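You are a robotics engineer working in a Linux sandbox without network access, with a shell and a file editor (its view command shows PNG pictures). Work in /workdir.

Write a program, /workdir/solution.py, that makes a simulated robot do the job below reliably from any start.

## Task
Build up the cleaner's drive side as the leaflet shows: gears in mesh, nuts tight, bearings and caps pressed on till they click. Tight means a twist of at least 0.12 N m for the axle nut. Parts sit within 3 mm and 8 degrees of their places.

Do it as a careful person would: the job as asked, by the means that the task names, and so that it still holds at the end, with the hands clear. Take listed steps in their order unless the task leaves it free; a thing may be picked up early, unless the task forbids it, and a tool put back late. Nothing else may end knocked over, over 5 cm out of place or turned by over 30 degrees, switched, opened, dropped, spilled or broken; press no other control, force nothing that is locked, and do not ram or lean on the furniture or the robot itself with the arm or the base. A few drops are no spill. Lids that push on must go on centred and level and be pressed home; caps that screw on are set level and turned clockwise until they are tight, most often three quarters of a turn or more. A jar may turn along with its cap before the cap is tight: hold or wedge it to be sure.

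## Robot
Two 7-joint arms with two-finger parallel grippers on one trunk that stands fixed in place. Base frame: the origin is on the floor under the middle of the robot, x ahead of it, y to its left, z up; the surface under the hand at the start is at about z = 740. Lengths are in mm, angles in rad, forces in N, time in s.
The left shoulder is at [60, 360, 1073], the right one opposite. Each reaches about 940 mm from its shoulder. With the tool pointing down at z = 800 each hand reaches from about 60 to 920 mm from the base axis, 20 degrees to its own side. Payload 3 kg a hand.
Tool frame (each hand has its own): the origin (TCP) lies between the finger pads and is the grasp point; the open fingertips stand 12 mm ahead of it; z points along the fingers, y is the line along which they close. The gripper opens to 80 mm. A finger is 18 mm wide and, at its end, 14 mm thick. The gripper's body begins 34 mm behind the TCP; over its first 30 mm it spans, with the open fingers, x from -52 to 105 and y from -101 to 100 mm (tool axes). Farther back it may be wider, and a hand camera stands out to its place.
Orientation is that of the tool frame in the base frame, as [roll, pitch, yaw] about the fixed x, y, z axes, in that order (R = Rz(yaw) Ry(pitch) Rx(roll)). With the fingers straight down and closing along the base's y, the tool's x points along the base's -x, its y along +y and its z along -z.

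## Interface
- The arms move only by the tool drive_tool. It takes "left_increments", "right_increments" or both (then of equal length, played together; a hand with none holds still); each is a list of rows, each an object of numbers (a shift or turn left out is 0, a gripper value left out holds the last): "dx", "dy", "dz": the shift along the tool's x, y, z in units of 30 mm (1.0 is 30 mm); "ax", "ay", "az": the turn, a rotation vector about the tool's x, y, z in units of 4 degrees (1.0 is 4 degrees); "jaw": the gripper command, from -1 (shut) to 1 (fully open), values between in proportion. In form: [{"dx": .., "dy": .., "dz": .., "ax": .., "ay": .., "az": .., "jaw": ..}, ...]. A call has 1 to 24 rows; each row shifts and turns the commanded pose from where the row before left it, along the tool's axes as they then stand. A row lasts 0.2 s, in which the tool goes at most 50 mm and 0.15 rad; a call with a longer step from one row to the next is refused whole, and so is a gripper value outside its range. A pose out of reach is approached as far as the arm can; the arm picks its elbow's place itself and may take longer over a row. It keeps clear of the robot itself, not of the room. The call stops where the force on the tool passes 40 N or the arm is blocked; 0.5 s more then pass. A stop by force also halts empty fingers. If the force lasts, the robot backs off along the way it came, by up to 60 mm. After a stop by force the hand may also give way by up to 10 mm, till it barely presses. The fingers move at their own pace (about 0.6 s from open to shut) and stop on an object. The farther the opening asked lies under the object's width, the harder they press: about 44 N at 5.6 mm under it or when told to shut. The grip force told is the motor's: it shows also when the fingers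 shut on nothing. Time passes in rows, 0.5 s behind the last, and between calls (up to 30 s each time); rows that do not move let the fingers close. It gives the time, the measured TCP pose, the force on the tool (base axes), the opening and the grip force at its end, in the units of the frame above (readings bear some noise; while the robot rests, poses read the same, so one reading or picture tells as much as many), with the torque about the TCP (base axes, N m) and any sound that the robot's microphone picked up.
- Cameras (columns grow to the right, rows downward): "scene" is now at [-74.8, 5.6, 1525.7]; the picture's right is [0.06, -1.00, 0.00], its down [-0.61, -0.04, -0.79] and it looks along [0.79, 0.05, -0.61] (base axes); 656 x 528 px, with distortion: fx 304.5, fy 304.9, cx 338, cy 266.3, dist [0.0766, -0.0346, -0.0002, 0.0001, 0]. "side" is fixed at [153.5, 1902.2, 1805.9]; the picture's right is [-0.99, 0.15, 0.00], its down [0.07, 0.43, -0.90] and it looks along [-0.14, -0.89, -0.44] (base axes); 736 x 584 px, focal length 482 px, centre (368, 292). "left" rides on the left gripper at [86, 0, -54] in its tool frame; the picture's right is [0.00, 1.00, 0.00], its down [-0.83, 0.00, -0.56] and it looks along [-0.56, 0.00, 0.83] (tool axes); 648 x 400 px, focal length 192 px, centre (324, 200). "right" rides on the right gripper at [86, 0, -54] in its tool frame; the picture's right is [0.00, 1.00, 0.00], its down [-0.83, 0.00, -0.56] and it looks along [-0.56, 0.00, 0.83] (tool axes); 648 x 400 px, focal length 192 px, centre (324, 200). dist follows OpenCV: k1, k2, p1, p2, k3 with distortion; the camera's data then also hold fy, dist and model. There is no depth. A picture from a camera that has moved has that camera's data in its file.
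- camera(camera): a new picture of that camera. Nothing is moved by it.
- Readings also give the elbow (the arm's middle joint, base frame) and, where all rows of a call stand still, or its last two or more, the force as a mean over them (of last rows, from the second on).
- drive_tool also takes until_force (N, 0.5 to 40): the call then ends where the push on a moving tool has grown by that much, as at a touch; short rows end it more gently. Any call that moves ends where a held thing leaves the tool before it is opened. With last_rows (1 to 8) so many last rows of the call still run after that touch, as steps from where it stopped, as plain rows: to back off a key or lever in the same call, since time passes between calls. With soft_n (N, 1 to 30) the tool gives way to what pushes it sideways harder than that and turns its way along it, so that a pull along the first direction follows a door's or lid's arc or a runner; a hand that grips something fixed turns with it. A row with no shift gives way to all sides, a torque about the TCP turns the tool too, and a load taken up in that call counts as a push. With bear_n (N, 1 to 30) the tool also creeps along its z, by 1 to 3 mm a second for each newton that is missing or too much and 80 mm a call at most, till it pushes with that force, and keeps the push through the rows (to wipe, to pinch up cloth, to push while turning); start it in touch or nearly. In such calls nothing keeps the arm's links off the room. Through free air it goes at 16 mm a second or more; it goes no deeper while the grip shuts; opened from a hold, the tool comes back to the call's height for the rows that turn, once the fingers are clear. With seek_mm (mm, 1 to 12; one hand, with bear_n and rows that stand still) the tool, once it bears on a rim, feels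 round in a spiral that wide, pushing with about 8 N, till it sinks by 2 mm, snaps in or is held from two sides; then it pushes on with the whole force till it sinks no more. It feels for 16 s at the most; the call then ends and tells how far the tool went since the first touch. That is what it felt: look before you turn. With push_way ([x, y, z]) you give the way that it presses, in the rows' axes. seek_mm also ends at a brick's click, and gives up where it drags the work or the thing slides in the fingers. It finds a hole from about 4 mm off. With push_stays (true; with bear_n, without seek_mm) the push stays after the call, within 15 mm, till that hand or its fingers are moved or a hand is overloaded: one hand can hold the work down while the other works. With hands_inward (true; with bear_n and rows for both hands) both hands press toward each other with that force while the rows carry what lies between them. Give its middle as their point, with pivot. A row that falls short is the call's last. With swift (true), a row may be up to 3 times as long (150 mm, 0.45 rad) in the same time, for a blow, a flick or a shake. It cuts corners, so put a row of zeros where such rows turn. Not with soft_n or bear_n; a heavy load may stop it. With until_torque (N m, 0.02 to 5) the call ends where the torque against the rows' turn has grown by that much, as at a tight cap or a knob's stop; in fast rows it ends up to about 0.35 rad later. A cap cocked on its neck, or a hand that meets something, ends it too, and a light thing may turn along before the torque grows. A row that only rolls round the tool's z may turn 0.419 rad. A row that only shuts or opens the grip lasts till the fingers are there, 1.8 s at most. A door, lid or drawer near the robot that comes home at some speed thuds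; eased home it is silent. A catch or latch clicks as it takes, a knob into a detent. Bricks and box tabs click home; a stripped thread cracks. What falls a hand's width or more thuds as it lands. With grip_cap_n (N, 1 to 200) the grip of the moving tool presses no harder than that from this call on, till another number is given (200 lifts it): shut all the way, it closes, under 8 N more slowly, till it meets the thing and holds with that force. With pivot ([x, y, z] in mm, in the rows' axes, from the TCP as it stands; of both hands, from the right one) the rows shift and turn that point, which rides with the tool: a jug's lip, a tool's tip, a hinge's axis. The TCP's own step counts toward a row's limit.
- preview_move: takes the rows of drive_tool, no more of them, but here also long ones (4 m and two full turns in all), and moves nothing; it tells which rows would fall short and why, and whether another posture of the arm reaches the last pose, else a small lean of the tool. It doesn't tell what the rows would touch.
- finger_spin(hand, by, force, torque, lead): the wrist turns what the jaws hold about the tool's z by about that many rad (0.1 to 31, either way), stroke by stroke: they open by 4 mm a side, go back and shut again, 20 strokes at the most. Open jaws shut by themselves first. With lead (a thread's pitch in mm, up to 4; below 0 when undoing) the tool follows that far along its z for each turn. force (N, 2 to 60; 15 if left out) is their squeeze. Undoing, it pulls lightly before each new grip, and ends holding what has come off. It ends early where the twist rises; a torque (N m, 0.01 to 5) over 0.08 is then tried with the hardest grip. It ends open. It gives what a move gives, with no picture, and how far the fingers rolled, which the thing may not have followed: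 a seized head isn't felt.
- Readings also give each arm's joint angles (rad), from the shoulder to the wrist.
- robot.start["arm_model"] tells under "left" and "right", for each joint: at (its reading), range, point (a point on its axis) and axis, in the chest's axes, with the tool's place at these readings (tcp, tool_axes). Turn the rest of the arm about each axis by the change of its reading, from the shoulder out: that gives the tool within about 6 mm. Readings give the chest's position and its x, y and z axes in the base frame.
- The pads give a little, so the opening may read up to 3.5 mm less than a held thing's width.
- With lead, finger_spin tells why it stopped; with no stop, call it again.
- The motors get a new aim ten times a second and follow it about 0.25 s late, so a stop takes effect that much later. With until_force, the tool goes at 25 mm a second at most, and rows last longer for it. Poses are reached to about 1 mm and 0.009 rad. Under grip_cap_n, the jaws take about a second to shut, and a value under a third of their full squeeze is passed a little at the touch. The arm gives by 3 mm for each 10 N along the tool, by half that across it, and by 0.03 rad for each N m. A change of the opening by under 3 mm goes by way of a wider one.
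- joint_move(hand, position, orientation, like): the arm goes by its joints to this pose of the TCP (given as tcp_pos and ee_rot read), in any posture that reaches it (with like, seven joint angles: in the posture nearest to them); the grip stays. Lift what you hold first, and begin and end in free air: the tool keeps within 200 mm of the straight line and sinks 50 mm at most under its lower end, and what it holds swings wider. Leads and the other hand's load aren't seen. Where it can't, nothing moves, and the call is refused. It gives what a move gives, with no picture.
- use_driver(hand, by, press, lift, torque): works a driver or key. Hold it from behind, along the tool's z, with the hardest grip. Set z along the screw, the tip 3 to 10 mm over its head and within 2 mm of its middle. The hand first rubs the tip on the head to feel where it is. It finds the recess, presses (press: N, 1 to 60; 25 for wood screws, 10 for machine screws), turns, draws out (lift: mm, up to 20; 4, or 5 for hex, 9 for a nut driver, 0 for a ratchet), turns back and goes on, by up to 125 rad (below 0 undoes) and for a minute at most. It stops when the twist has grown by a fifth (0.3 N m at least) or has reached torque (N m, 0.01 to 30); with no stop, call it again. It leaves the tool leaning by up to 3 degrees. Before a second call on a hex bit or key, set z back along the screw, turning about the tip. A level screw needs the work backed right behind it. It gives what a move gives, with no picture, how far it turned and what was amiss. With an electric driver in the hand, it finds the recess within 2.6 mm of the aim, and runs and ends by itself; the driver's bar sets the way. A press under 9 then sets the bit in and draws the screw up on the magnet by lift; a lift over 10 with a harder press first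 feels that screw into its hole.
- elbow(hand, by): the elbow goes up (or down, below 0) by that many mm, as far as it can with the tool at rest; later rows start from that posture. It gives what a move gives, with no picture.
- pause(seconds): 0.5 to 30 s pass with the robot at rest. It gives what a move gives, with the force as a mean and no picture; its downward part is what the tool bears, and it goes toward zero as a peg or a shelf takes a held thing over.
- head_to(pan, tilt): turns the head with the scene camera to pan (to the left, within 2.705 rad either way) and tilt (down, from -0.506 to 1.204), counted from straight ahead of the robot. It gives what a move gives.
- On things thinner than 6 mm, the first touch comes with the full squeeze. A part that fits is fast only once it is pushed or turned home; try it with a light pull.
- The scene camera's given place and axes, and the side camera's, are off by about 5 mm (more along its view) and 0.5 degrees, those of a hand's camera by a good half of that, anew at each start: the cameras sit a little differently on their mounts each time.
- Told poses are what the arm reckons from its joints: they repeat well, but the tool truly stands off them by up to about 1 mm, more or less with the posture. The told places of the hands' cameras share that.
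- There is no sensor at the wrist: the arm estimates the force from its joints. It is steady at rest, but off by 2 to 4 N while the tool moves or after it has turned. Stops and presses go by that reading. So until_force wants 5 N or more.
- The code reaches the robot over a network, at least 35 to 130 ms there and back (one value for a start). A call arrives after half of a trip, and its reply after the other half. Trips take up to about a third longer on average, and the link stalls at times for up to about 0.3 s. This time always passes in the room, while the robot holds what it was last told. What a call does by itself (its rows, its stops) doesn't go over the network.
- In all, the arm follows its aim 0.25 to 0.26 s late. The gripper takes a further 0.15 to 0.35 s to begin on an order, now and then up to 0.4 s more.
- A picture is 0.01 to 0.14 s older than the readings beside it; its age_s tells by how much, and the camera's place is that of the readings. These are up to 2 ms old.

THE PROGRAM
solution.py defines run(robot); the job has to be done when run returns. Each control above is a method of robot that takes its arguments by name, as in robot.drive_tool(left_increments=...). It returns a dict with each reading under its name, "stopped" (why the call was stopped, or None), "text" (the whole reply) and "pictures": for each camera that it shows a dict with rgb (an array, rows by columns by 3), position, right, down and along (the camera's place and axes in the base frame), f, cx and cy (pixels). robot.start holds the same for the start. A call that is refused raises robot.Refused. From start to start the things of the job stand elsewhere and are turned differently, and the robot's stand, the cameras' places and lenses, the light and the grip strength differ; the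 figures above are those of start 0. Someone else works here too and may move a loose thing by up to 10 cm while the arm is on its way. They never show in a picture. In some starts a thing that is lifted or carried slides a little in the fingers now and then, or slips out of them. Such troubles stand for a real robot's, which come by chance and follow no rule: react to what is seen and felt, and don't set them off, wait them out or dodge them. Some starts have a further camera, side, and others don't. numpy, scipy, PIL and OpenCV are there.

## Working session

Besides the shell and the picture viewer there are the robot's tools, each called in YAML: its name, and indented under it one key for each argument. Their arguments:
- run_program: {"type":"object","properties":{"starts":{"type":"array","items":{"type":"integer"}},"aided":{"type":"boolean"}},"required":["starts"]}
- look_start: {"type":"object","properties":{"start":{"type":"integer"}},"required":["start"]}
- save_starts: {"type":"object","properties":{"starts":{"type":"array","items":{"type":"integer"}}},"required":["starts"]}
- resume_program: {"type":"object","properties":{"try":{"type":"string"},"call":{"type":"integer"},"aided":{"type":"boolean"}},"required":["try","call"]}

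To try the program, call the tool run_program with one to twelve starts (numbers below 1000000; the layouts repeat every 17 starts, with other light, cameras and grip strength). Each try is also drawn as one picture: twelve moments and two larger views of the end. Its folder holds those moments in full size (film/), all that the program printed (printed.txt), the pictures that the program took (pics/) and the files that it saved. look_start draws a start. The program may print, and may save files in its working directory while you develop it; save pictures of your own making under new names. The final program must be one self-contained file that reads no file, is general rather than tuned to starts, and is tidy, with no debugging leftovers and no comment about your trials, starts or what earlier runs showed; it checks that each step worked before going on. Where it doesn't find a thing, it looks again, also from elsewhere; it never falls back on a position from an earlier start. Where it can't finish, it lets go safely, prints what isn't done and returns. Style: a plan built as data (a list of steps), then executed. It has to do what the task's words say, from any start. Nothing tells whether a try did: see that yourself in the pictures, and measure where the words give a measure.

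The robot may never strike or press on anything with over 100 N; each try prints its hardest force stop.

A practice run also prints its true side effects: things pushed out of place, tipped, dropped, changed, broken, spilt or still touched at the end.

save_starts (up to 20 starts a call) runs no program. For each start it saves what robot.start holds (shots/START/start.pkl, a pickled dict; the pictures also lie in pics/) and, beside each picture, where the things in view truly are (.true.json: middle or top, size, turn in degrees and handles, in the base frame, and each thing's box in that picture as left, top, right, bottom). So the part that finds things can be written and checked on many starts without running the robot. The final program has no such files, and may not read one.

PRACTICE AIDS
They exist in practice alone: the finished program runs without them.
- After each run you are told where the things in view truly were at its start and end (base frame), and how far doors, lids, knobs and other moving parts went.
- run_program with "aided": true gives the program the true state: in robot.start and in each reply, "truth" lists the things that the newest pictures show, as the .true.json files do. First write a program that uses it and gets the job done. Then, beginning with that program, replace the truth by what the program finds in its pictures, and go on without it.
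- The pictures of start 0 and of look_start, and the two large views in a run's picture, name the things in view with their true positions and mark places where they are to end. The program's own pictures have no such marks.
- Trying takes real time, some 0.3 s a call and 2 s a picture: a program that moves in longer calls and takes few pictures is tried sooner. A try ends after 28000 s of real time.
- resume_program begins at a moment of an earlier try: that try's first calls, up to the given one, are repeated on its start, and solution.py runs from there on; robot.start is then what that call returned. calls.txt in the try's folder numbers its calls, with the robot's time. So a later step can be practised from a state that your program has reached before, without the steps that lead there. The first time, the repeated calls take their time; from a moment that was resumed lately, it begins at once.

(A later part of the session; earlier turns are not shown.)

View /workdir/pics/a.png

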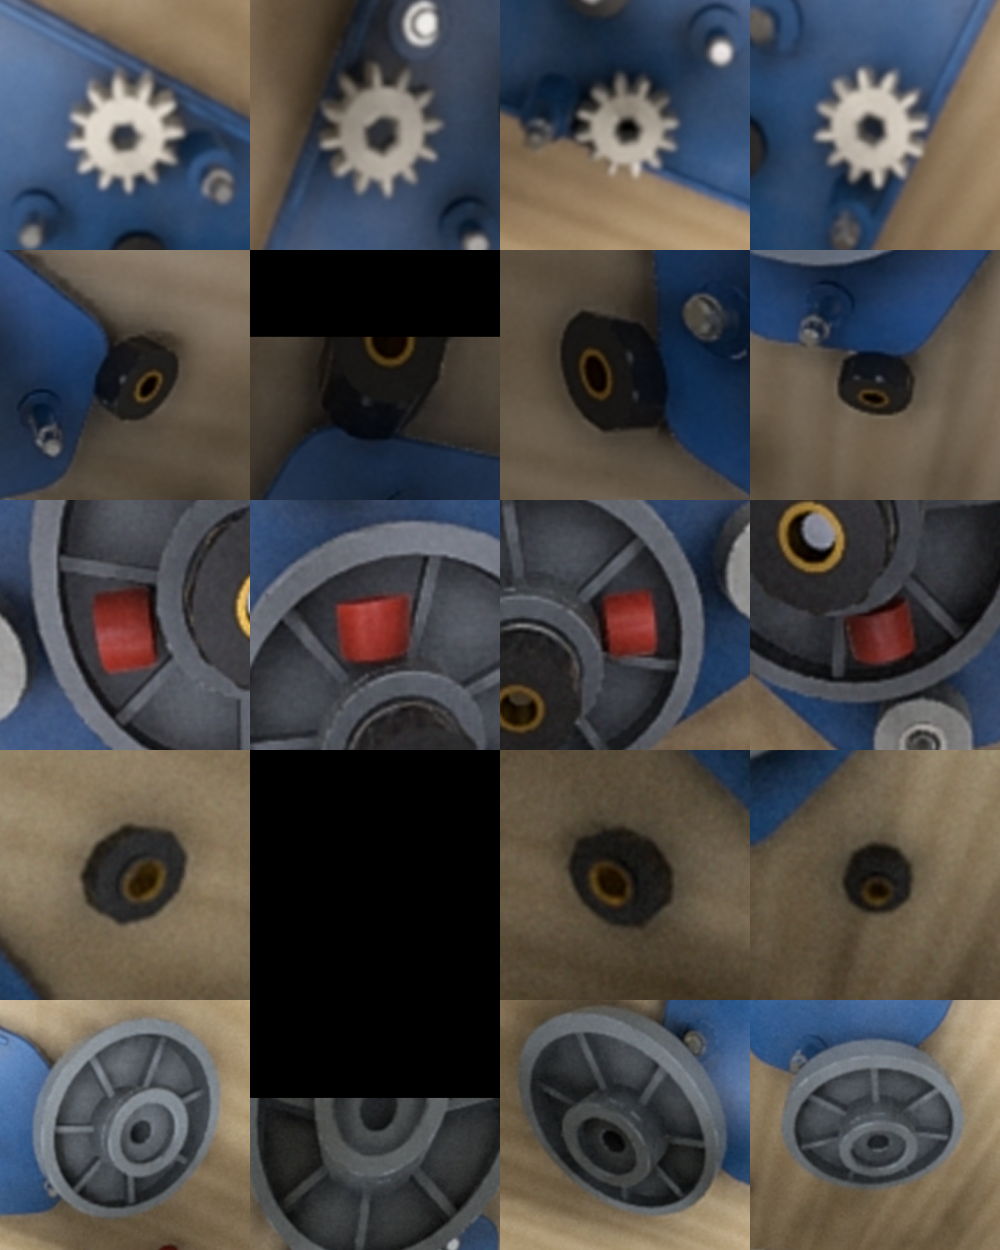

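```bash
cd /workdir && wc -l src/*.py && cat build.py && cat src/a_head.py src/b_things.py
```

```text
Run 021: spoilt by a too-long row in fly (fixed); 4 of 8 "simulator could not run" (cause unknown) -> use <=6 starts a call
dev/fake.py 'range(a,b)': offline kinematic stand-in (s<17 real layouts, else random); run it after every change to motion/planning
dev/inj.py + dev/drop1.py: drop injection (python3 build.py dev dev/inj.py dev/drop1.py; aided)
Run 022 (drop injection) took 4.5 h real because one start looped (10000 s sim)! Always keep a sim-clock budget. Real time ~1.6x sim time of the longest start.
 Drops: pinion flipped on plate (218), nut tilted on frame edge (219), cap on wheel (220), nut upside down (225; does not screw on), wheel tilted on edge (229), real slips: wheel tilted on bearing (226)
   82 src/a_head.py
  138 src/b_things.py
  387 src/c_vision.py
  254 src/d_hand.py
  124 src/e_place.py
  405 src/f_handling.py
  297 src/g_build.py
 1687 total
import glob,sys,re
mode=sys.argv[1] if len(sys.argv)>1 else 'dev'
s=''.join(open(f).read() for f in sorted(glob.glob('/workdir/src/*.py')))
if mode=='final':
    s=''.join(l for l in s.splitlines(True) if not l.rstrip().endswith('#D')).rstrip()+'\n'
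else:
    s+='\n'+open('/workdir/dev/shim.py').read()
    for f in sys.argv[2:]: s+='\n'+open(f).read()
open('/workdir/solution.py','w').write(s); compile(s,'s','exec'); print(mode,len(s.splitlines()),'lines')
"""Builds up the drive side of the cleaner as its leaflet shows.

Lengths are in mm and angles in rad.  Heights of parts and pins count from the table.
A hand's pose is (x, y, z, yaw, pitch): at yaw 0 and pitch 0 the fingers point down and the
camera is on the robot's side; a positive pitch leans the fingers away from the camera.
"""
import contextlib
import copy
import itertools
import math
import re
from dataclasses import dataclass, field

import cv2
import numpy as np
from scipy.ndimage import gaussian_filter1d, maximum_filter
from scipy.spatial import ConvexHull
from scipy.spatial.distance import cdist
from scipy.spatial.transform import Rotation


def turn_z(angle):
    c, s = math.cos(angle), math.sin(angle)
    return np.array([[c, -s, 0], [s, c, 0], [0, 0, 1]])


def turn_y(angle):
    c, s = math.cos(angle), math.sin(angle)
    return np.array([[c, 0, s], [0, 1, 0], [-s, 0, c]])


def tool_axes(pose):
    return turn_z(pose[3]) @ turn_y(math.pi - pose[4])


def wrap(angle, period=2 * math.pi):
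    return (angle + period / 2) % period - period / 2


def unit(angle):
    return np.stack([np.cos(angle), np.sin(angle)], -1)


def length(vector):
    return np.linalg.norm(vector, axis=-1)


def rigid(position=(0, 0, 0), axes=np.eye(3)):
    matrix = np.eye(4)
    matrix[:3, :3], matrix[:3, 3] = axes, position
    return matrix


def nudge(values):
    """The rigid motion given by a shift and a rotation vector."""
    return rigid(values[:3], Rotation.from_rotvec(values[3:6]).as_matrix())


def standing(xy, z, yaw):
    return rigid((*xy, z), turn_z(yaw))


def yaw_of(placement):
    return math.atan2(placement[1, 0], placement[0, 0])


def apply(matrix, points):
    return points @ matrix[:3, :3].T + matrix[:3, 3]


def at_height(xy, z):
    return np.concatenate([xy, np.broadcast_to(z, np.shape(xy)[:-1])[..., None]], -1)


def grid(*spans):
    return np.stack(np.meshgrid(*spans, indexing='ij'), -1).astype(float)


def ramp(value, low, high):
    return np.clip((value - low) / (high - low), 0, 1)


# ------------------------------------------------------------------ the things of the job

@dataclass(frozen=True)
class Kind:
    count: int
    radius: float
    height: float
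    grip_width: float
    grip_low: float         # height of the fingertips over its foot when it is gripped
    face: float             # height of the face by which it is recognised
    teeth: int = 0
    zones: tuple = ()       # (inner radius, outer radius, look or number of teeth) on that face
    rings: tuple = ()       # (radius, height) of its sharp circular edges
    bulk: tuple = ()        # (x, y, top, radius) of cylinders that hold it, if one will not do
    fold: int = 0           # how many turns fit its place; 0 if any does

    @property
    def core(self):
        """The radius within which no other part can stand."""
        return self.radius - 3 if self.zones else 24

    @property
    def cylinders(self):
        return np.array(self.bulk or [(0, 0, self.height, self.radius)], float)

    @property
    def hull(self):
        """Points round the feet and the tops of its cylinders."""
        return np.vstack([at_height((x, y) + radius * unit(np.linspace(0, 2 * math.pi, 8 + round(radius))), z)
                          for x, y, top, radius in self.cylinders for z in (0, top)])


KINDS = {
    'spacer': Kind(2, 9, 8, 17.5, 1.5, 8,
                   zones=((5, 6.3, 'round'), (8.2, 9.5, 'round'), (6.3, 8.3, 'brass'), (11, 15, 'wood')),
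                   rings=((8.7, 8), (5.9, 8))),
    'pinion': Kind(1, 17.5, 12, 33, 2, 12, 12,
                   zones=((3.5, 5.5, 'round'), (6.5, 11, 'white'), (13, 16, 12), (20, 24, 'wood')),
                   rings=((11.8, 12), (4.8, 12)), fold=6),
    'small gear': Kind(1, 22.5, 12, 43.5, 2, 12, 16,
                       zones=((3.5, 5.5, 'round'), (6, 10, 'green'), (12, 16, 'green'), (25, 29, 'wood')),
                       rings=((16.7, 12), (12.8, 12), (5.4, 12)), fold=16),
    'large gear': Kind(1, 27.5, 12, 53.5, 2, 12, 20,
                       zones=((3.5, 5.5, 'round'), (6, 14, 'brass'), (16, 21, 'brass'), (30, 34, 'wood')),
                       rings=((21.7, 12), (17.8, 12), (5.4, 12)), fold=20),
    'wheel': Kind(2, 46, 43, 38, 35, 33, 24,
                  zones=((20, 45, 'grey'), (39.5, 40.5, 'round'), (45, 46.5, 'round'), (49, 56, 'wood')),
                  rings=((45.7, 33), (40, 33), (18.7, 43), (13.6, 43)),
                  bulk=((0, 0, 33, 46), (0, 0, 43, 19)), fold=24),
    'bearing': Kind(2, 13, 8, 25.5, 2, 8,
                    zones=((6, 12, 'grey'), (7.5, 10.5, 'round'), (12.2, 13.5, 'round'), (15, 19, 'wood')),
                    rings=((12.8, 8), (10.6, 8), (7.1, 8), (5.5, 8))),
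    'nut': Kind(2, 14, 15, 26.5, 3, 15,
                zones=((3.8, 6.2, 'round'), (7.5, 12, 'grey'), (8.5, 10.5, 'plain'), (12.8, 14, 'round'),
                       (16, 20, 'wood')),
                rings=((13.3, 15), (5.7, 15), (4.2, 15))),
    'roller': Kind(2, 16.5, 18, 32, 5, 18,
                   zones=((3.8, 5.2, 'round'), (8, 15, 'white'), (9, 13, 'plain'), (15.2, 16.5, 'round'),
                          (19, 24, 'wood')),
                   rings=((15.8, 18), (4.4, 18))),
    'cover': Kind(1, 54, 22, 9, 10, 8, fold=2,
                  bulk=(*((x, y, 8, 15) for x in (-20, 0, 20) for y in (-15, 15)), (42, 0, 8, 12), (-42, 0, 8, 12),
                        *((x, 0, 22, 7) for x in (-12, 0, 12)))),
    'cap': Kind(4, 8.5, 12, 15.5, 2.5, 12, zones=((0, 7, 'red'), (7.4, 8.6, 'round'), (11, 16, 'wood')),
                rings=((8, 12),)),
}

# The frame's own axes: u along it, toward the small gear, and v across it.
FRAME_OUTLINE = np.array([(180.6, -29.7), (180.6, 29.7), (125.2, 57.5), (-125.2, 57.5),
                          (-180.6, 29.7), (-180.6, -29.7), (-125.2, -57.5), (125.2, -57.5)])
PLATE_FOOT, PLATE_TOP = 4, 11
RIB_TOP, RIB_INSET, RIB_INSIDE = 15, 2.3, 48
AXLES = (90.9, 0), (-90.9, 0)
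SMALL_PIN, SHAFT, LARGE_PIN = (40.45, 0), (5, 0), (-35.45, 0)
ROLLER_PINS = (163, 0), (-163, 0)
POSTS = (5, 42), (5, -42)
# What stands on the plate, as cylinders: (place, radius, foot, top).
STUDS = [(place, *step) for places, steps in (
    (AXLES, ((4.9, 11, 64), (3.8, 64, 72))),
    ((SMALL_PIN, LARGE_PIN), ((9, 11, 19), (3.9, 19, 33.5))),
    ((SHAFT,), ((11, 11, 19), (3.7, 19, 33.5))),
    (ROLLER_PINS, ((4, 13, 32), (3, 32, 39))),
    (POSTS, ((7.2, 11, 36), (4, 36, 44.5), (3, 44.5, 51))),
) for place in places for step in steps]
POST_RADIUS, PIN_RADIUS, BOSS_TOP = 7.2, 3.9, 19

COVER_OUTLINE = np.array([(32, -26.7), (32, 26.7), (-32, 26.7), (-32, -26.7)])
COVER_EAR, COVER_EAR_RADIUS, COVER_HOLE_RADIUS = 42, 11.5, 4.5
COVER_HANDLE = np.array([(16.5, -4.5), (16.5, 4.5), (-16.5, 4.5), (-16.5, -4.5)])


def outside_by(outline, points):
    """How far the points lie outside a convex outline."""
    along = np.roll(outline, -1, 0) - outline
    normals = along[:, ::-1] * (1, -1) / length(along)[:, None]
    return (points @ normals.T - (outline * normals).sum(1)).max(-1)


def outside_frame(points):
    return outside_by(FRAME_OUTLINE, points)


def outside_cover(points):
    return np.minimum(outside_by(COVER_OUTLINE, points), length(abs(points) - (COVER_EAR, 0)) - COVER_EAR_RADIUS)



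# ------------------------------------------------------------------ the plan

@dataclass(frozen=True)
class Step:
    name: str
    place: tuple            # in the frame's axes
    entry: float            # height of the part's foot where it meets its pin,
    let_go: float           # where the fingers leave it
    seat: float             # and where it is home
    turn: float = 0.0       # of a tooth, or of the cover's ears, from the frame's long axis
    finish: str = ''

    def __str__(self):
        return f'{self.name} at {self.place}'


PLAN = [
    *(Step('spacer', axle, 72, 30, 11) for axle in AXLES),
    Step('pinion', SHAFT, 34, 19, 19),
    Step('small gear', SMALL_PIN, 34, 19, 19, turn=math.pi / 16),
    Step('large gear', LARGE_PIN, 34, 19, 19, turn=math.pi / 20),
    *(Step('wheel', axle, 72, 18.5, 18.5) for axle in AXLES),
    *(Step('bearing', axle, 72, 61.5, 56, finish='press') for axle in AXLES),
    *(Step('nut', axle, 72, 70, 64, finish='tighten') for axle in AXLES),
    *(Step('roller', pin, 39, 13, 13) for pin in ROLLER_PINS),
    Step('cover', SHAFT, 51, 36, 36, turn=math.pi / 2),
    *(Step('cap', pin, 39, 35, 32, finish='press') for pin in ROLLER_PINS),
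    *(Step('cap', post, 51, 47, 44.5, finish='press') for post in POSTS),
]
```

```bash
cd /workdir && cat src/c_vision.py
```

```text
# ------------------------------------------------------------------ pictures

FIELD = np.array([(470, -660), (1050, 660)])    # the corners of what the arms can reach of the table
FIELD_CORE = grid(np.arange(600, 930, 5), np.arange(-420, 420, 5))


def camera_pose(picture):
    return rigid(picture['position'], np.array([picture[k] for k in ('right', 'down', 'along')]).T)


def sample(image, pixels, mode=cv2.INTER_LINEAR):
    return cv2.remap(image, pixels.astype(np.float32), None, mode)


def wood_tint(tints):
    """The commonest of the warmer tints."""
    warmth = tints[:, :2].sum(1)
    apart = length(tints[:, :2] - np.median(tints[warmth >= np.median(warmth), :2], 0))
    return np.median(tints[apart < apart.min() + 0.15], 0)


def colours(tint):
    """For each colour, how surely a tint shows it."""
    red, yellow, light = np.moveaxis(tint, -1, 0)
    grey = ramp(red + yellow, -0.05, -0.2) * ramp(red, -0.42, -0.3) * ramp(yellow, -0.55, -0.42)
    return {
        'wood': ramp(abs(red), 0.16, 0.08) * ramp(abs(yellow - 0.02), 0.18, 0.1),
        'grey': grey,
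        'white': grey * ramp(light, -0.3, -0.05),
        'brass': ramp(red, -0.3, -0.18) * ramp(red, 0.45, 0.3) * ramp(yellow + 0.5 * light.clip(0), 0.02, 0.2),
        'green': ramp(red, -0.2, -0.35) * ramp(yellow, -0.3, -0.15),
        'red': ramp(red - yellow, 0.2, 0.4) * ramp(red, 0.05, 0.2),
        'blue': ramp(red, -0.21, -0.3) * ramp(yellow, -0.2, -0.32),
    }


class View:
    """A hand camera's picture; its tint is its colour relative to the wood of the table."""

    def __init__(self, picture, told_mount, correction, opening, table):
        self.told = camera_pose(picture)
        self.tool = self.told @ np.linalg.inv(told_mount)
        self.pose = self.told @ nudge(correction)
        self.f, self.centre = picture['f'], np.array([picture['cx'], picture['cy']]) - 0.5
        self.rgb = picture['rgb'].astype(np.float32)
        self.clear = np.ones(self.rgb.shape[:2], np.float32)
        self.hide(apply(self.tool, grid((-25, 25), (-105, 105), (-60, -32))))
        for side in (-1, 1):
            pad = grid((-11, 11), side * (opening / 2 + np.array([-1, 17])), (-8, 14))
            root = grid((-13, 13), side * (opening / 2 + np.array([2, 30])), (-36, -24))
            self.hide(apply(self.tool, np.vstack([pad, root])))
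        log = np.log(self.rgb + 8)
        tint = np.dstack([log[..., 0] - log[..., 1], log[..., 1] - log[..., 2], log.mean(2)])
        pixels = self.project(at_height(FIELD_CORE, table))
        seen = sample(tint, pixels)[sample(self.clear, pixels) > 0.99]
        self.tint = tint - wood_tint(seen if len(seen) > 50 else tint[::4, ::4].reshape(-1, 3))

    @property
    def eye(self):
        return self.pose[:3, 3]

    def hide(self, body):
        """Marks what lies behind a convex body, given by points, as not to be seen."""
        pixels = self.project(body.reshape(-1, 3))
        cv2.fillConvexPoly(self.clear, cv2.convexHull(pixels.round().astype(np.int32)), 0)

    def without(self, bodies):
        view = copy.copy(self)
        view.clear = self.clear.copy()
        for body in bodies:
            view.hide(body)
        return view

    def project(self, points, pose=None):
        pose = self.pose if pose is None else pose
        local = (points - pose[:3, 3]) @ pose[:3, :3]
        return self.centre + self.f * local[..., :2] / np.maximum(local[..., 2:], 1)


# ------------------------------------------------------------------ fitting shapes to edges

@dataclass
class Edges:
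    points: np.ndarray
    tangents: np.ndarray    # counter-clockwise round the thing, as the camera sees it
    blue: np.ndarray        # which of them have blue on their inside and none on their outside

    def moved(self, matrix):
        return Edges(apply(matrix, self.points), self.tangents @ matrix[:3, :3].T, self.blue)


def make_edges(points, tangents, blue=False):
    points = np.reshape(points, (-1, 3))
    return Edges(points, np.reshape(tangents, (-1, 3)), np.full(len(points), blue))


def join_edges(pieces):
    return Edges(*(np.concatenate([getattr(p, key) for p in pieces]) for key in ('points', 'tangents', 'blue')))


def ring_edges(radius, z, centre=(0, 0), arc=(0, 2 * math.pi)):
    angles = np.linspace(*arc, max(12, round(min(radius, 20) * (arc[1] - arc[0]) / 2)), endpoint=False)
    return make_edges(at_height(centre + radius * unit(angles), z), at_height(unit(angles + math.pi / 2), 0))


def flank_edges(place, radius, foot, top, eye):
    """The two sides of an upright cylinder."""
    toward = eye[:2] - place
    bearing, aside = math.atan2(toward[1], toward[0]), math.acos(radius / max(length(toward), radius))
    rows = [(side, z) for side in (1, -1) for z in np.arange(foot + 2, top - 1, 3)]
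    return make_edges([(*(place + radius * unit(bearing + side * aside)), z) for side, z in rows],
                      [(0, 0, -side) for side, z in rows])


def line_edges(a, b, z, trim, blue=False):
    along = (b - a) / length(b - a)
    steps = np.arange(trim, length(b - a) - trim + 0.1, 3)[:, None]
    return make_edges(at_height(a + steps * along, z), np.tile([*along, 0], (len(steps), 1)), blue)


def sides(outline):
    return zip(outline, np.roll(outline, -1, 0))


def frame_edges(eye, covered=()):
    """The frame's silhouette against the table, and the studs at all places that aren't covered."""
    pieces = []
    for a, b in sides(FRAME_OUTLINE):
        outward = (b - a)[::-1] * (1, -1) / length(b - a)
        slant = (a - eye[:2]) @ outward / eye[2]
        if a[1] == b[1] and slant * (RIB_TOP - PLATE_TOP) > RIB_INSET:
            pieces.append(line_edges(a - RIB_INSET * outward, b - RIB_INSET * outward, RIB_TOP, 9, True))
        else:
            pieces.append(line_edges(a, b, PLATE_TOP if slant > 0 else PLATE_FOOT, 9, True))
    for place, radius, foot, top in STUDS:
        if place not in covered:
            pieces.append(ring_edges(radius, top, place))
            if length(eye[:2] - place) > 0.25 * eye[2]:
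                pieces.append(flank_edges(np.array(place), radius, foot, top, eye))
    return join_edges(pieces)


def part_edges(name):
    kind = KINDS[name]
    pieces = [ring_edges(*ring) for ring in kind.rings]
    if name == 'cover':
        pieces += [line_edges(a, b, kind.face, 2) for a, b in sides(COVER_OUTLINE)]
        pieces += [line_edges(a, b, kind.height, 2) for a, b in sides(COVER_HANDLE)]
        for side, out in ((1, 0), (-1, math.pi)):
            pieces += [ring_edges(COVER_EAR_RADIUS, kind.face, (side * COVER_EAR, 0), (out - 2.2, out + 2.2)),
                       ring_edges(COVER_HOLE_RADIUS, kind.face, (side * COVER_EAR, 0))]
    return join_edges(pieces)


def edge_pixels(view, pose, edges):
    """Where the edge points are in a picture, and their normals there."""
    pixels = view.project(edges.points, pose)
    along = view.project(edges.points + 0.1 * edges.tangents, pose) - pixels
    return pixels, along[:, ::-1] * (-1, 1) / (length(along)[:, None] + 1e-9)


def find_edges(view, pose, edges, reach):
    """Looks across each edge point for the edge: its pixel, its normal, whether seen and found."""
    pixels, normals = edge_pixels(view, pose, edges)
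    steps = np.arange(-reach - 2, reach + 2.01, 0.25)
    lines = pixels[:, None] + steps[:, None] * normals[:, None]
    slope = 4 * gaussian_filter1d(sample(view.rgb, lines, cv2.INTER_CUBIC), 2, axis=1, order=1)
    strength = np.where(edges.blue[:, None], slope[..., 0] - slope[..., 2], length(slope))
    peaks = (strength > np.roll(strength, 1, 1)) & (strength >= np.roll(strength, -1, 1)) & (abs(steps) <= reach)
    best = np.argmax(peaks * strength * np.exp(-0.5 * (steps / reach) ** 2), 1).clip(1, len(steps) - 2)
    before, peak, after = (strength[np.arange(len(best)), best + i] for i in (-1, 0, 1))
    found = peaks[np.arange(len(best)), best] & (peak > np.where(edges.blue, 7, 4))
    offset = steps[best] + found * 0.125 * (before - after) / np.minimum(before - 2 * peak + after, -1e-6)
    seen = sample(view.clear, lines[:, ::4]).min(1) > 0.99
    return pixels + offset[:, None] * normals, normals, seen, seen & found


def fit(model, spread, reaches):
    """Moves a model onto the edges of the pictures, looking for them ever nearer by.

    model(values) lists (view, camera pose, edges); the values start at zero, and spread is how far
    each may be off.  Returns the values and the share of visible edge points that agree with them.
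    """
    spread = np.array(spread, float)
    values = np.zeros(len(spread))
    for reach in reaches:
        marks = [find_edges(*entry, reach) for entry in model(values)]
        seen, found = (np.concatenate([mark[i] for mark in marks]) for i in (2, 3))

        def misses(trial):
            return np.concatenate([((view.project(edges.points, pose) - mark[0]) * mark[1]).sum(1)
                                   for (view, pose, edges), mark in zip(model(trial), marks)])[found]

        miss = misses(values)
        slopes = np.column_stack([(misses(values + step) - miss) * 1e4 for step in np.diag(spread) * 1e-4])
        change = np.zeros(len(values))
        for _ in range(6):
            weights = 2 / (1 + ((miss + slopes @ change) / (reach / 2.5)) ** 2) ** 2
            change = np.linalg.solve(slopes.T @ (slopes * weights[:, None]) + np.eye(len(values)),
                                     -values / spread - slopes.T @ (weights * miss))
        values = values + change * spread
    return values, np.sum(abs(miss + slopes @ change) < 0.8) / max(seen.sum(), 12)


def fit_shape(view, edges, placement, spread, reaches):
    """Fits a rigid shape; returns its placement and how well it agrees."""
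    values, agree = fit(lambda v: [(view, view.pose, edges.moved(placement @ nudge(v)))], spread, reaches)
    return placement @ nudge(values), agree


def sag_of(view, name, placement):
    """How far a part in the fingers is seen to have slid down from its placement."""
    kind, pieces = KINDS[name], [part_edges(name)]
    if kind.zones and not kind.teeth:
        toward = eye_in(placement, view)
        pieces.append(ring_edges(kind.rings[0][0], 0, arc=math.atan2(toward[1], toward[0]) + np.array([-0.9, 0.9])))

    def sharpness(sag):
        pixels, normals = edge_pixels(view, view.pose, join_edges(pieces).moved(placement @ rigid((0, 0, -sag))))
        pairs = pixels[:, None] + np.array([[-0.8], [0.8]]) * normals[:, None]
        weights = abs(normals[:, 1]) * (sample(view.clear, pairs).min(1) > 0.99)
        return weights @ np.tanh(4 * length(np.diff(sample(view.tint, pairs), axis=1)[:, 0])) / max(weights.sum(), 5)

    return max(np.arange(-2, 7, 0.25), key=sharpness)


def eye_in(placement, view):
    return apply(np.linalg.inv(placement), view.eye)


def fit_camera(views, frame):
    """The camera's offset from its told place and the frame's placement, from views all round."""
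    shapes = [frame_edges(eye_in(frame, view)) for view in views]

    def model(values):
        return [(view, view.told @ nudge(values[:6]), shape.moved(frame @ nudge(values[6:])))
                for view, shape in zip(views, shapes)]

    values, agree = fit(model, (3, 3, 6, 0.01, 0.01, 0.01, 8, 8, 0.05, 0.001, 0.001, 0.05), (9, 6, 4, 2.5, 2, 2))
    return values[:6], frame @ nudge(values[6:]), agree


def fit_fingers(views):
    """How far the middle between the open fingers lies beside the told TCP, along their line."""
    views = [view.without([]) for view in views]
    for view in views:
        view.clear[:] = 1

    def model(values):
        pads = [make_edges([(x, values[0] + side * (40 + values[1]), z) for x, z in line], [along] * len(line))
                for side in (-1, 1) for line, along in (([(x, 12) for x in range(-6, 7, 2)], (1, 0, 0)),
                                                        ([(-9, z) for z in range(-6, 10, 2)], (0, 0, 1)))]
        return [(view, view.pose, join_edges(pads).moved(view.tool)) for view in views]

    print('  fingers', fit(model, (1.5, 2), (5, 3, 2))) #D
    return fit(model, (1.5, 2), (5, 3, 2))[0][0]


# ------------------------------------------------------------------ finding things on the table

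@dataclass(eq=False)
class Part:
    name: str
    xy: np.ndarray
    yaw: float = 0.0
    score: float = 0.0

    def __post_init__(self):
        self.kind = KINDS.get(self.name)

    def clashes(self, other):
        """Whether the two are too near each other to be both there."""
        return length(self.xy - other.xy) < max(self.kind.core + other.kind.core, 20 * (self.name == other.name))


class TopView:
    """Pictures redrawn as seen from straight above, true to scale at one height."""

    def __init__(self, views, area, z, scale=1):
        self.scale = scale
        self.xy = grid(*(np.arange(low, high, scale) for low, high in np.transpose(area)))
        self.tint = np.zeros((*self.xy.shape[:2], 3), np.float32)
        self.quality = np.zeros(self.xy.shape[:2], np.float32)
        points = at_height(self.xy, z).astype(np.float32)
        for view in views:
            pixels = view.project(points, view.pose.astype(np.float32))
            steepness = (view.eye[2] - z) / length(points - view.eye.astype(np.float32))
            quality = steepness * (sample(view.clear, pixels) > 0.99)
            better = quality > self.quality
            self.tint[better], self.quality[better] = sample(view.tint, pixels)[better], quality[better]
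        self.seen = self.quality > 0.55
        self.colours = colours(self.tint)
        smooth = cv2.GaussianBlur(self.tint, (0, 0), 0.6)
        gradient = np.gradient(smooth, axis=0) + 1j * np.gradient(smooth, axis=1)
        self.grain = (gradient ** 2).sum(2) / ((abs(gradient) ** 2).sum(2) + (0.06 * scale) ** 2)

    def offsets(self, radius):
        steps = np.arange(-math.ceil(radius / self.scale), math.ceil(radius / self.scale) + 1) * self.scale
        return grid(steps, steps)

    def total(self, image, kernel):
        """The sum of the image under the kernel, set at each place in turn; what is unseen counts 0."""
        return cv2.filter2D((image * self.seen).astype(np.float32), -1, kernel.astype(np.float32),
                            borderType=cv2.BORDER_CONSTANT)

    def share(self, colour, zone):
        return self.total(self.colours[colour], zone / zone.sum())

    def looks(self, inner, outer, look):
        """How much the ring round each place has a colour, is plain or round, or has so many teeth."""
        offsets = self.offsets(outer + 1) @ (1, 1j)
        zone = ramp(abs(offsets), inner - 0.5, inner + 0.5) * ramp(abs(offsets), outer + 0.5, outer - 0.5)
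        if look in self.colours:
            return self.share(look, zone)
        if look == 'plain':
            return self.total(1 - abs(self.grain) ** 2, zone / zone.sum())
        wave = zone / zone.sum() * np.exp(1j * (2 if look == 'round' else look) * np.angle(offsets))
        if look == 'round':
            return self.total(self.grain.real, wave.real) + self.total(self.grain.imag, wave.imag)
        return np.tanh(length(np.dstack([self.total(self.tint[..., i], part) for i in range(3)
                                         for part in (wave.real, wave.imag)])) / 0.06)


def find_round(top, name):
    score = np.prod([top.looks(*zone).clip(0) for zone in KINDS[name].zones], 0) ** 0.5
    peaks = np.argwhere((score == maximum_filter(score, 15)) & (score > 0.15))
    return [Part(name, top.xy[i, j], 0.0, score[i, j]) for i, j in peaks]


def find_blue(top, name, outside, radius, turns):
    """The best match for a blue shape on wood; outside(points) is the distance from its outline."""
    best = Part(name, top.xy[0, 0])
    for yaw in np.linspace(0, math.pi, turns, endpoint=False):
        distance = outside(top.offsets(radius + 16) @ turn_z(yaw)[:2, :2])
        score = top.share('blue', distance < 0) * top.share('wood', (distance > 2) & (distance < 14))
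        i, j = np.unravel_index(score.argmax(), score.shape)
        if score[i, j] > best.score:
            best = Part(name, top.xy[i, j], yaw, score[i, j])
    return best


def find_parts(views, area, table):
    """The parts that stand on the table within the area; where two kinds match, the better one."""
    found = [find_blue(TopView(views, area, table + KINDS['cover'].face, 2), 'cover', outside_cover, 54, 24)]
    (near, right), (far, left) = area
    for y, face in itertools.product(np.arange(right, left - 120, 400), {kind.face for kind in KINDS.values()}):
        strip = TopView(views, [(near, y), (far, min(y + 520, left))], table + face)
        found += [part for name, kind in KINDS.items() if kind.zones and kind.face == face
                  for part in find_round(strip, name)]
    parts = []
    for part in sorted(found, key=lambda p: -p.score):
        if part.score > (0.6 if part.name in ('cover', 'large gear') else 0.4) and not any(map(part.clashes, parts)):
            parts.append(part)
    return parts


def pattern_yaw(view, placement, radii, z, fold, look):
    """The yaw of a pattern that is repeated fold times round a part; look(tint) is high on it."""
    angles = np.linspace(0, 2 * math.pi, 360, endpoint=False)
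    points = at_height(np.multiply.outer(np.linspace(*radii, 5), unit(angles)), z)
    pixels = view.project(apply(placement, points))
    seen = sample(view.clear, pixels) > 0.99
    values = look(sample(view.tint, pixels))
    wave = np.sum((values - np.sum(values * seen) / max(seen.sum(), 1)) * seen * np.exp(1j * fold * angles))
    print('   pattern', fold, round(math.degrees(wrap(yaw_of(placement) + np.angle(wave) / fold, 2 * math.pi / fold)), 1), round(abs(wave) / max(seen.sum(), 1), 3)) #D
    return yaw_of(placement) + np.angle(wave) / fold


def pin_down(view, part, table):
    """Gives a part that was found its exact place and turn, from a view from close above."""
    kind = part.kind
    placement, agree = fit_shape(view, part_edges(part.name), standing(part.xy, table, part.yaw),
                                 (2, 2, 0.05, 0.001, 0.001, 0.1 if part.name == 'cover' else 1e-4), (4, 2.5, 2))
    print('  pinned', part.name, placement[:2, 3], placement[:2, 3] - part.xy, round(agree, 2)) #D
    part.xy, part.yaw = placement[:2, 3], yaw_of(placement)
    if part.name == 'wheel':
        part.yaw = pattern_yaw(view, placement, (24, 36), 31, 8, lambda tint: tint[..., 2])
    elif kind.teeth:
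        colour = kind.zones[1][2]
        part.yaw = pattern_yaw(view, placement, (kind.radius - 4.5, kind.radius - 1.5), kind.face, kind.teeth,
                               lambda tint: colours(tint)[colour])
    if part.name == 'pinion':
        corner = pattern_yaw(view, placement, (4, 5.2), kind.face, 6, lambda tint: -tint[..., 2])
        part.yaw += math.pi / 6 * round((corner - part.yaw) / (math.pi / 6))
    return part
```

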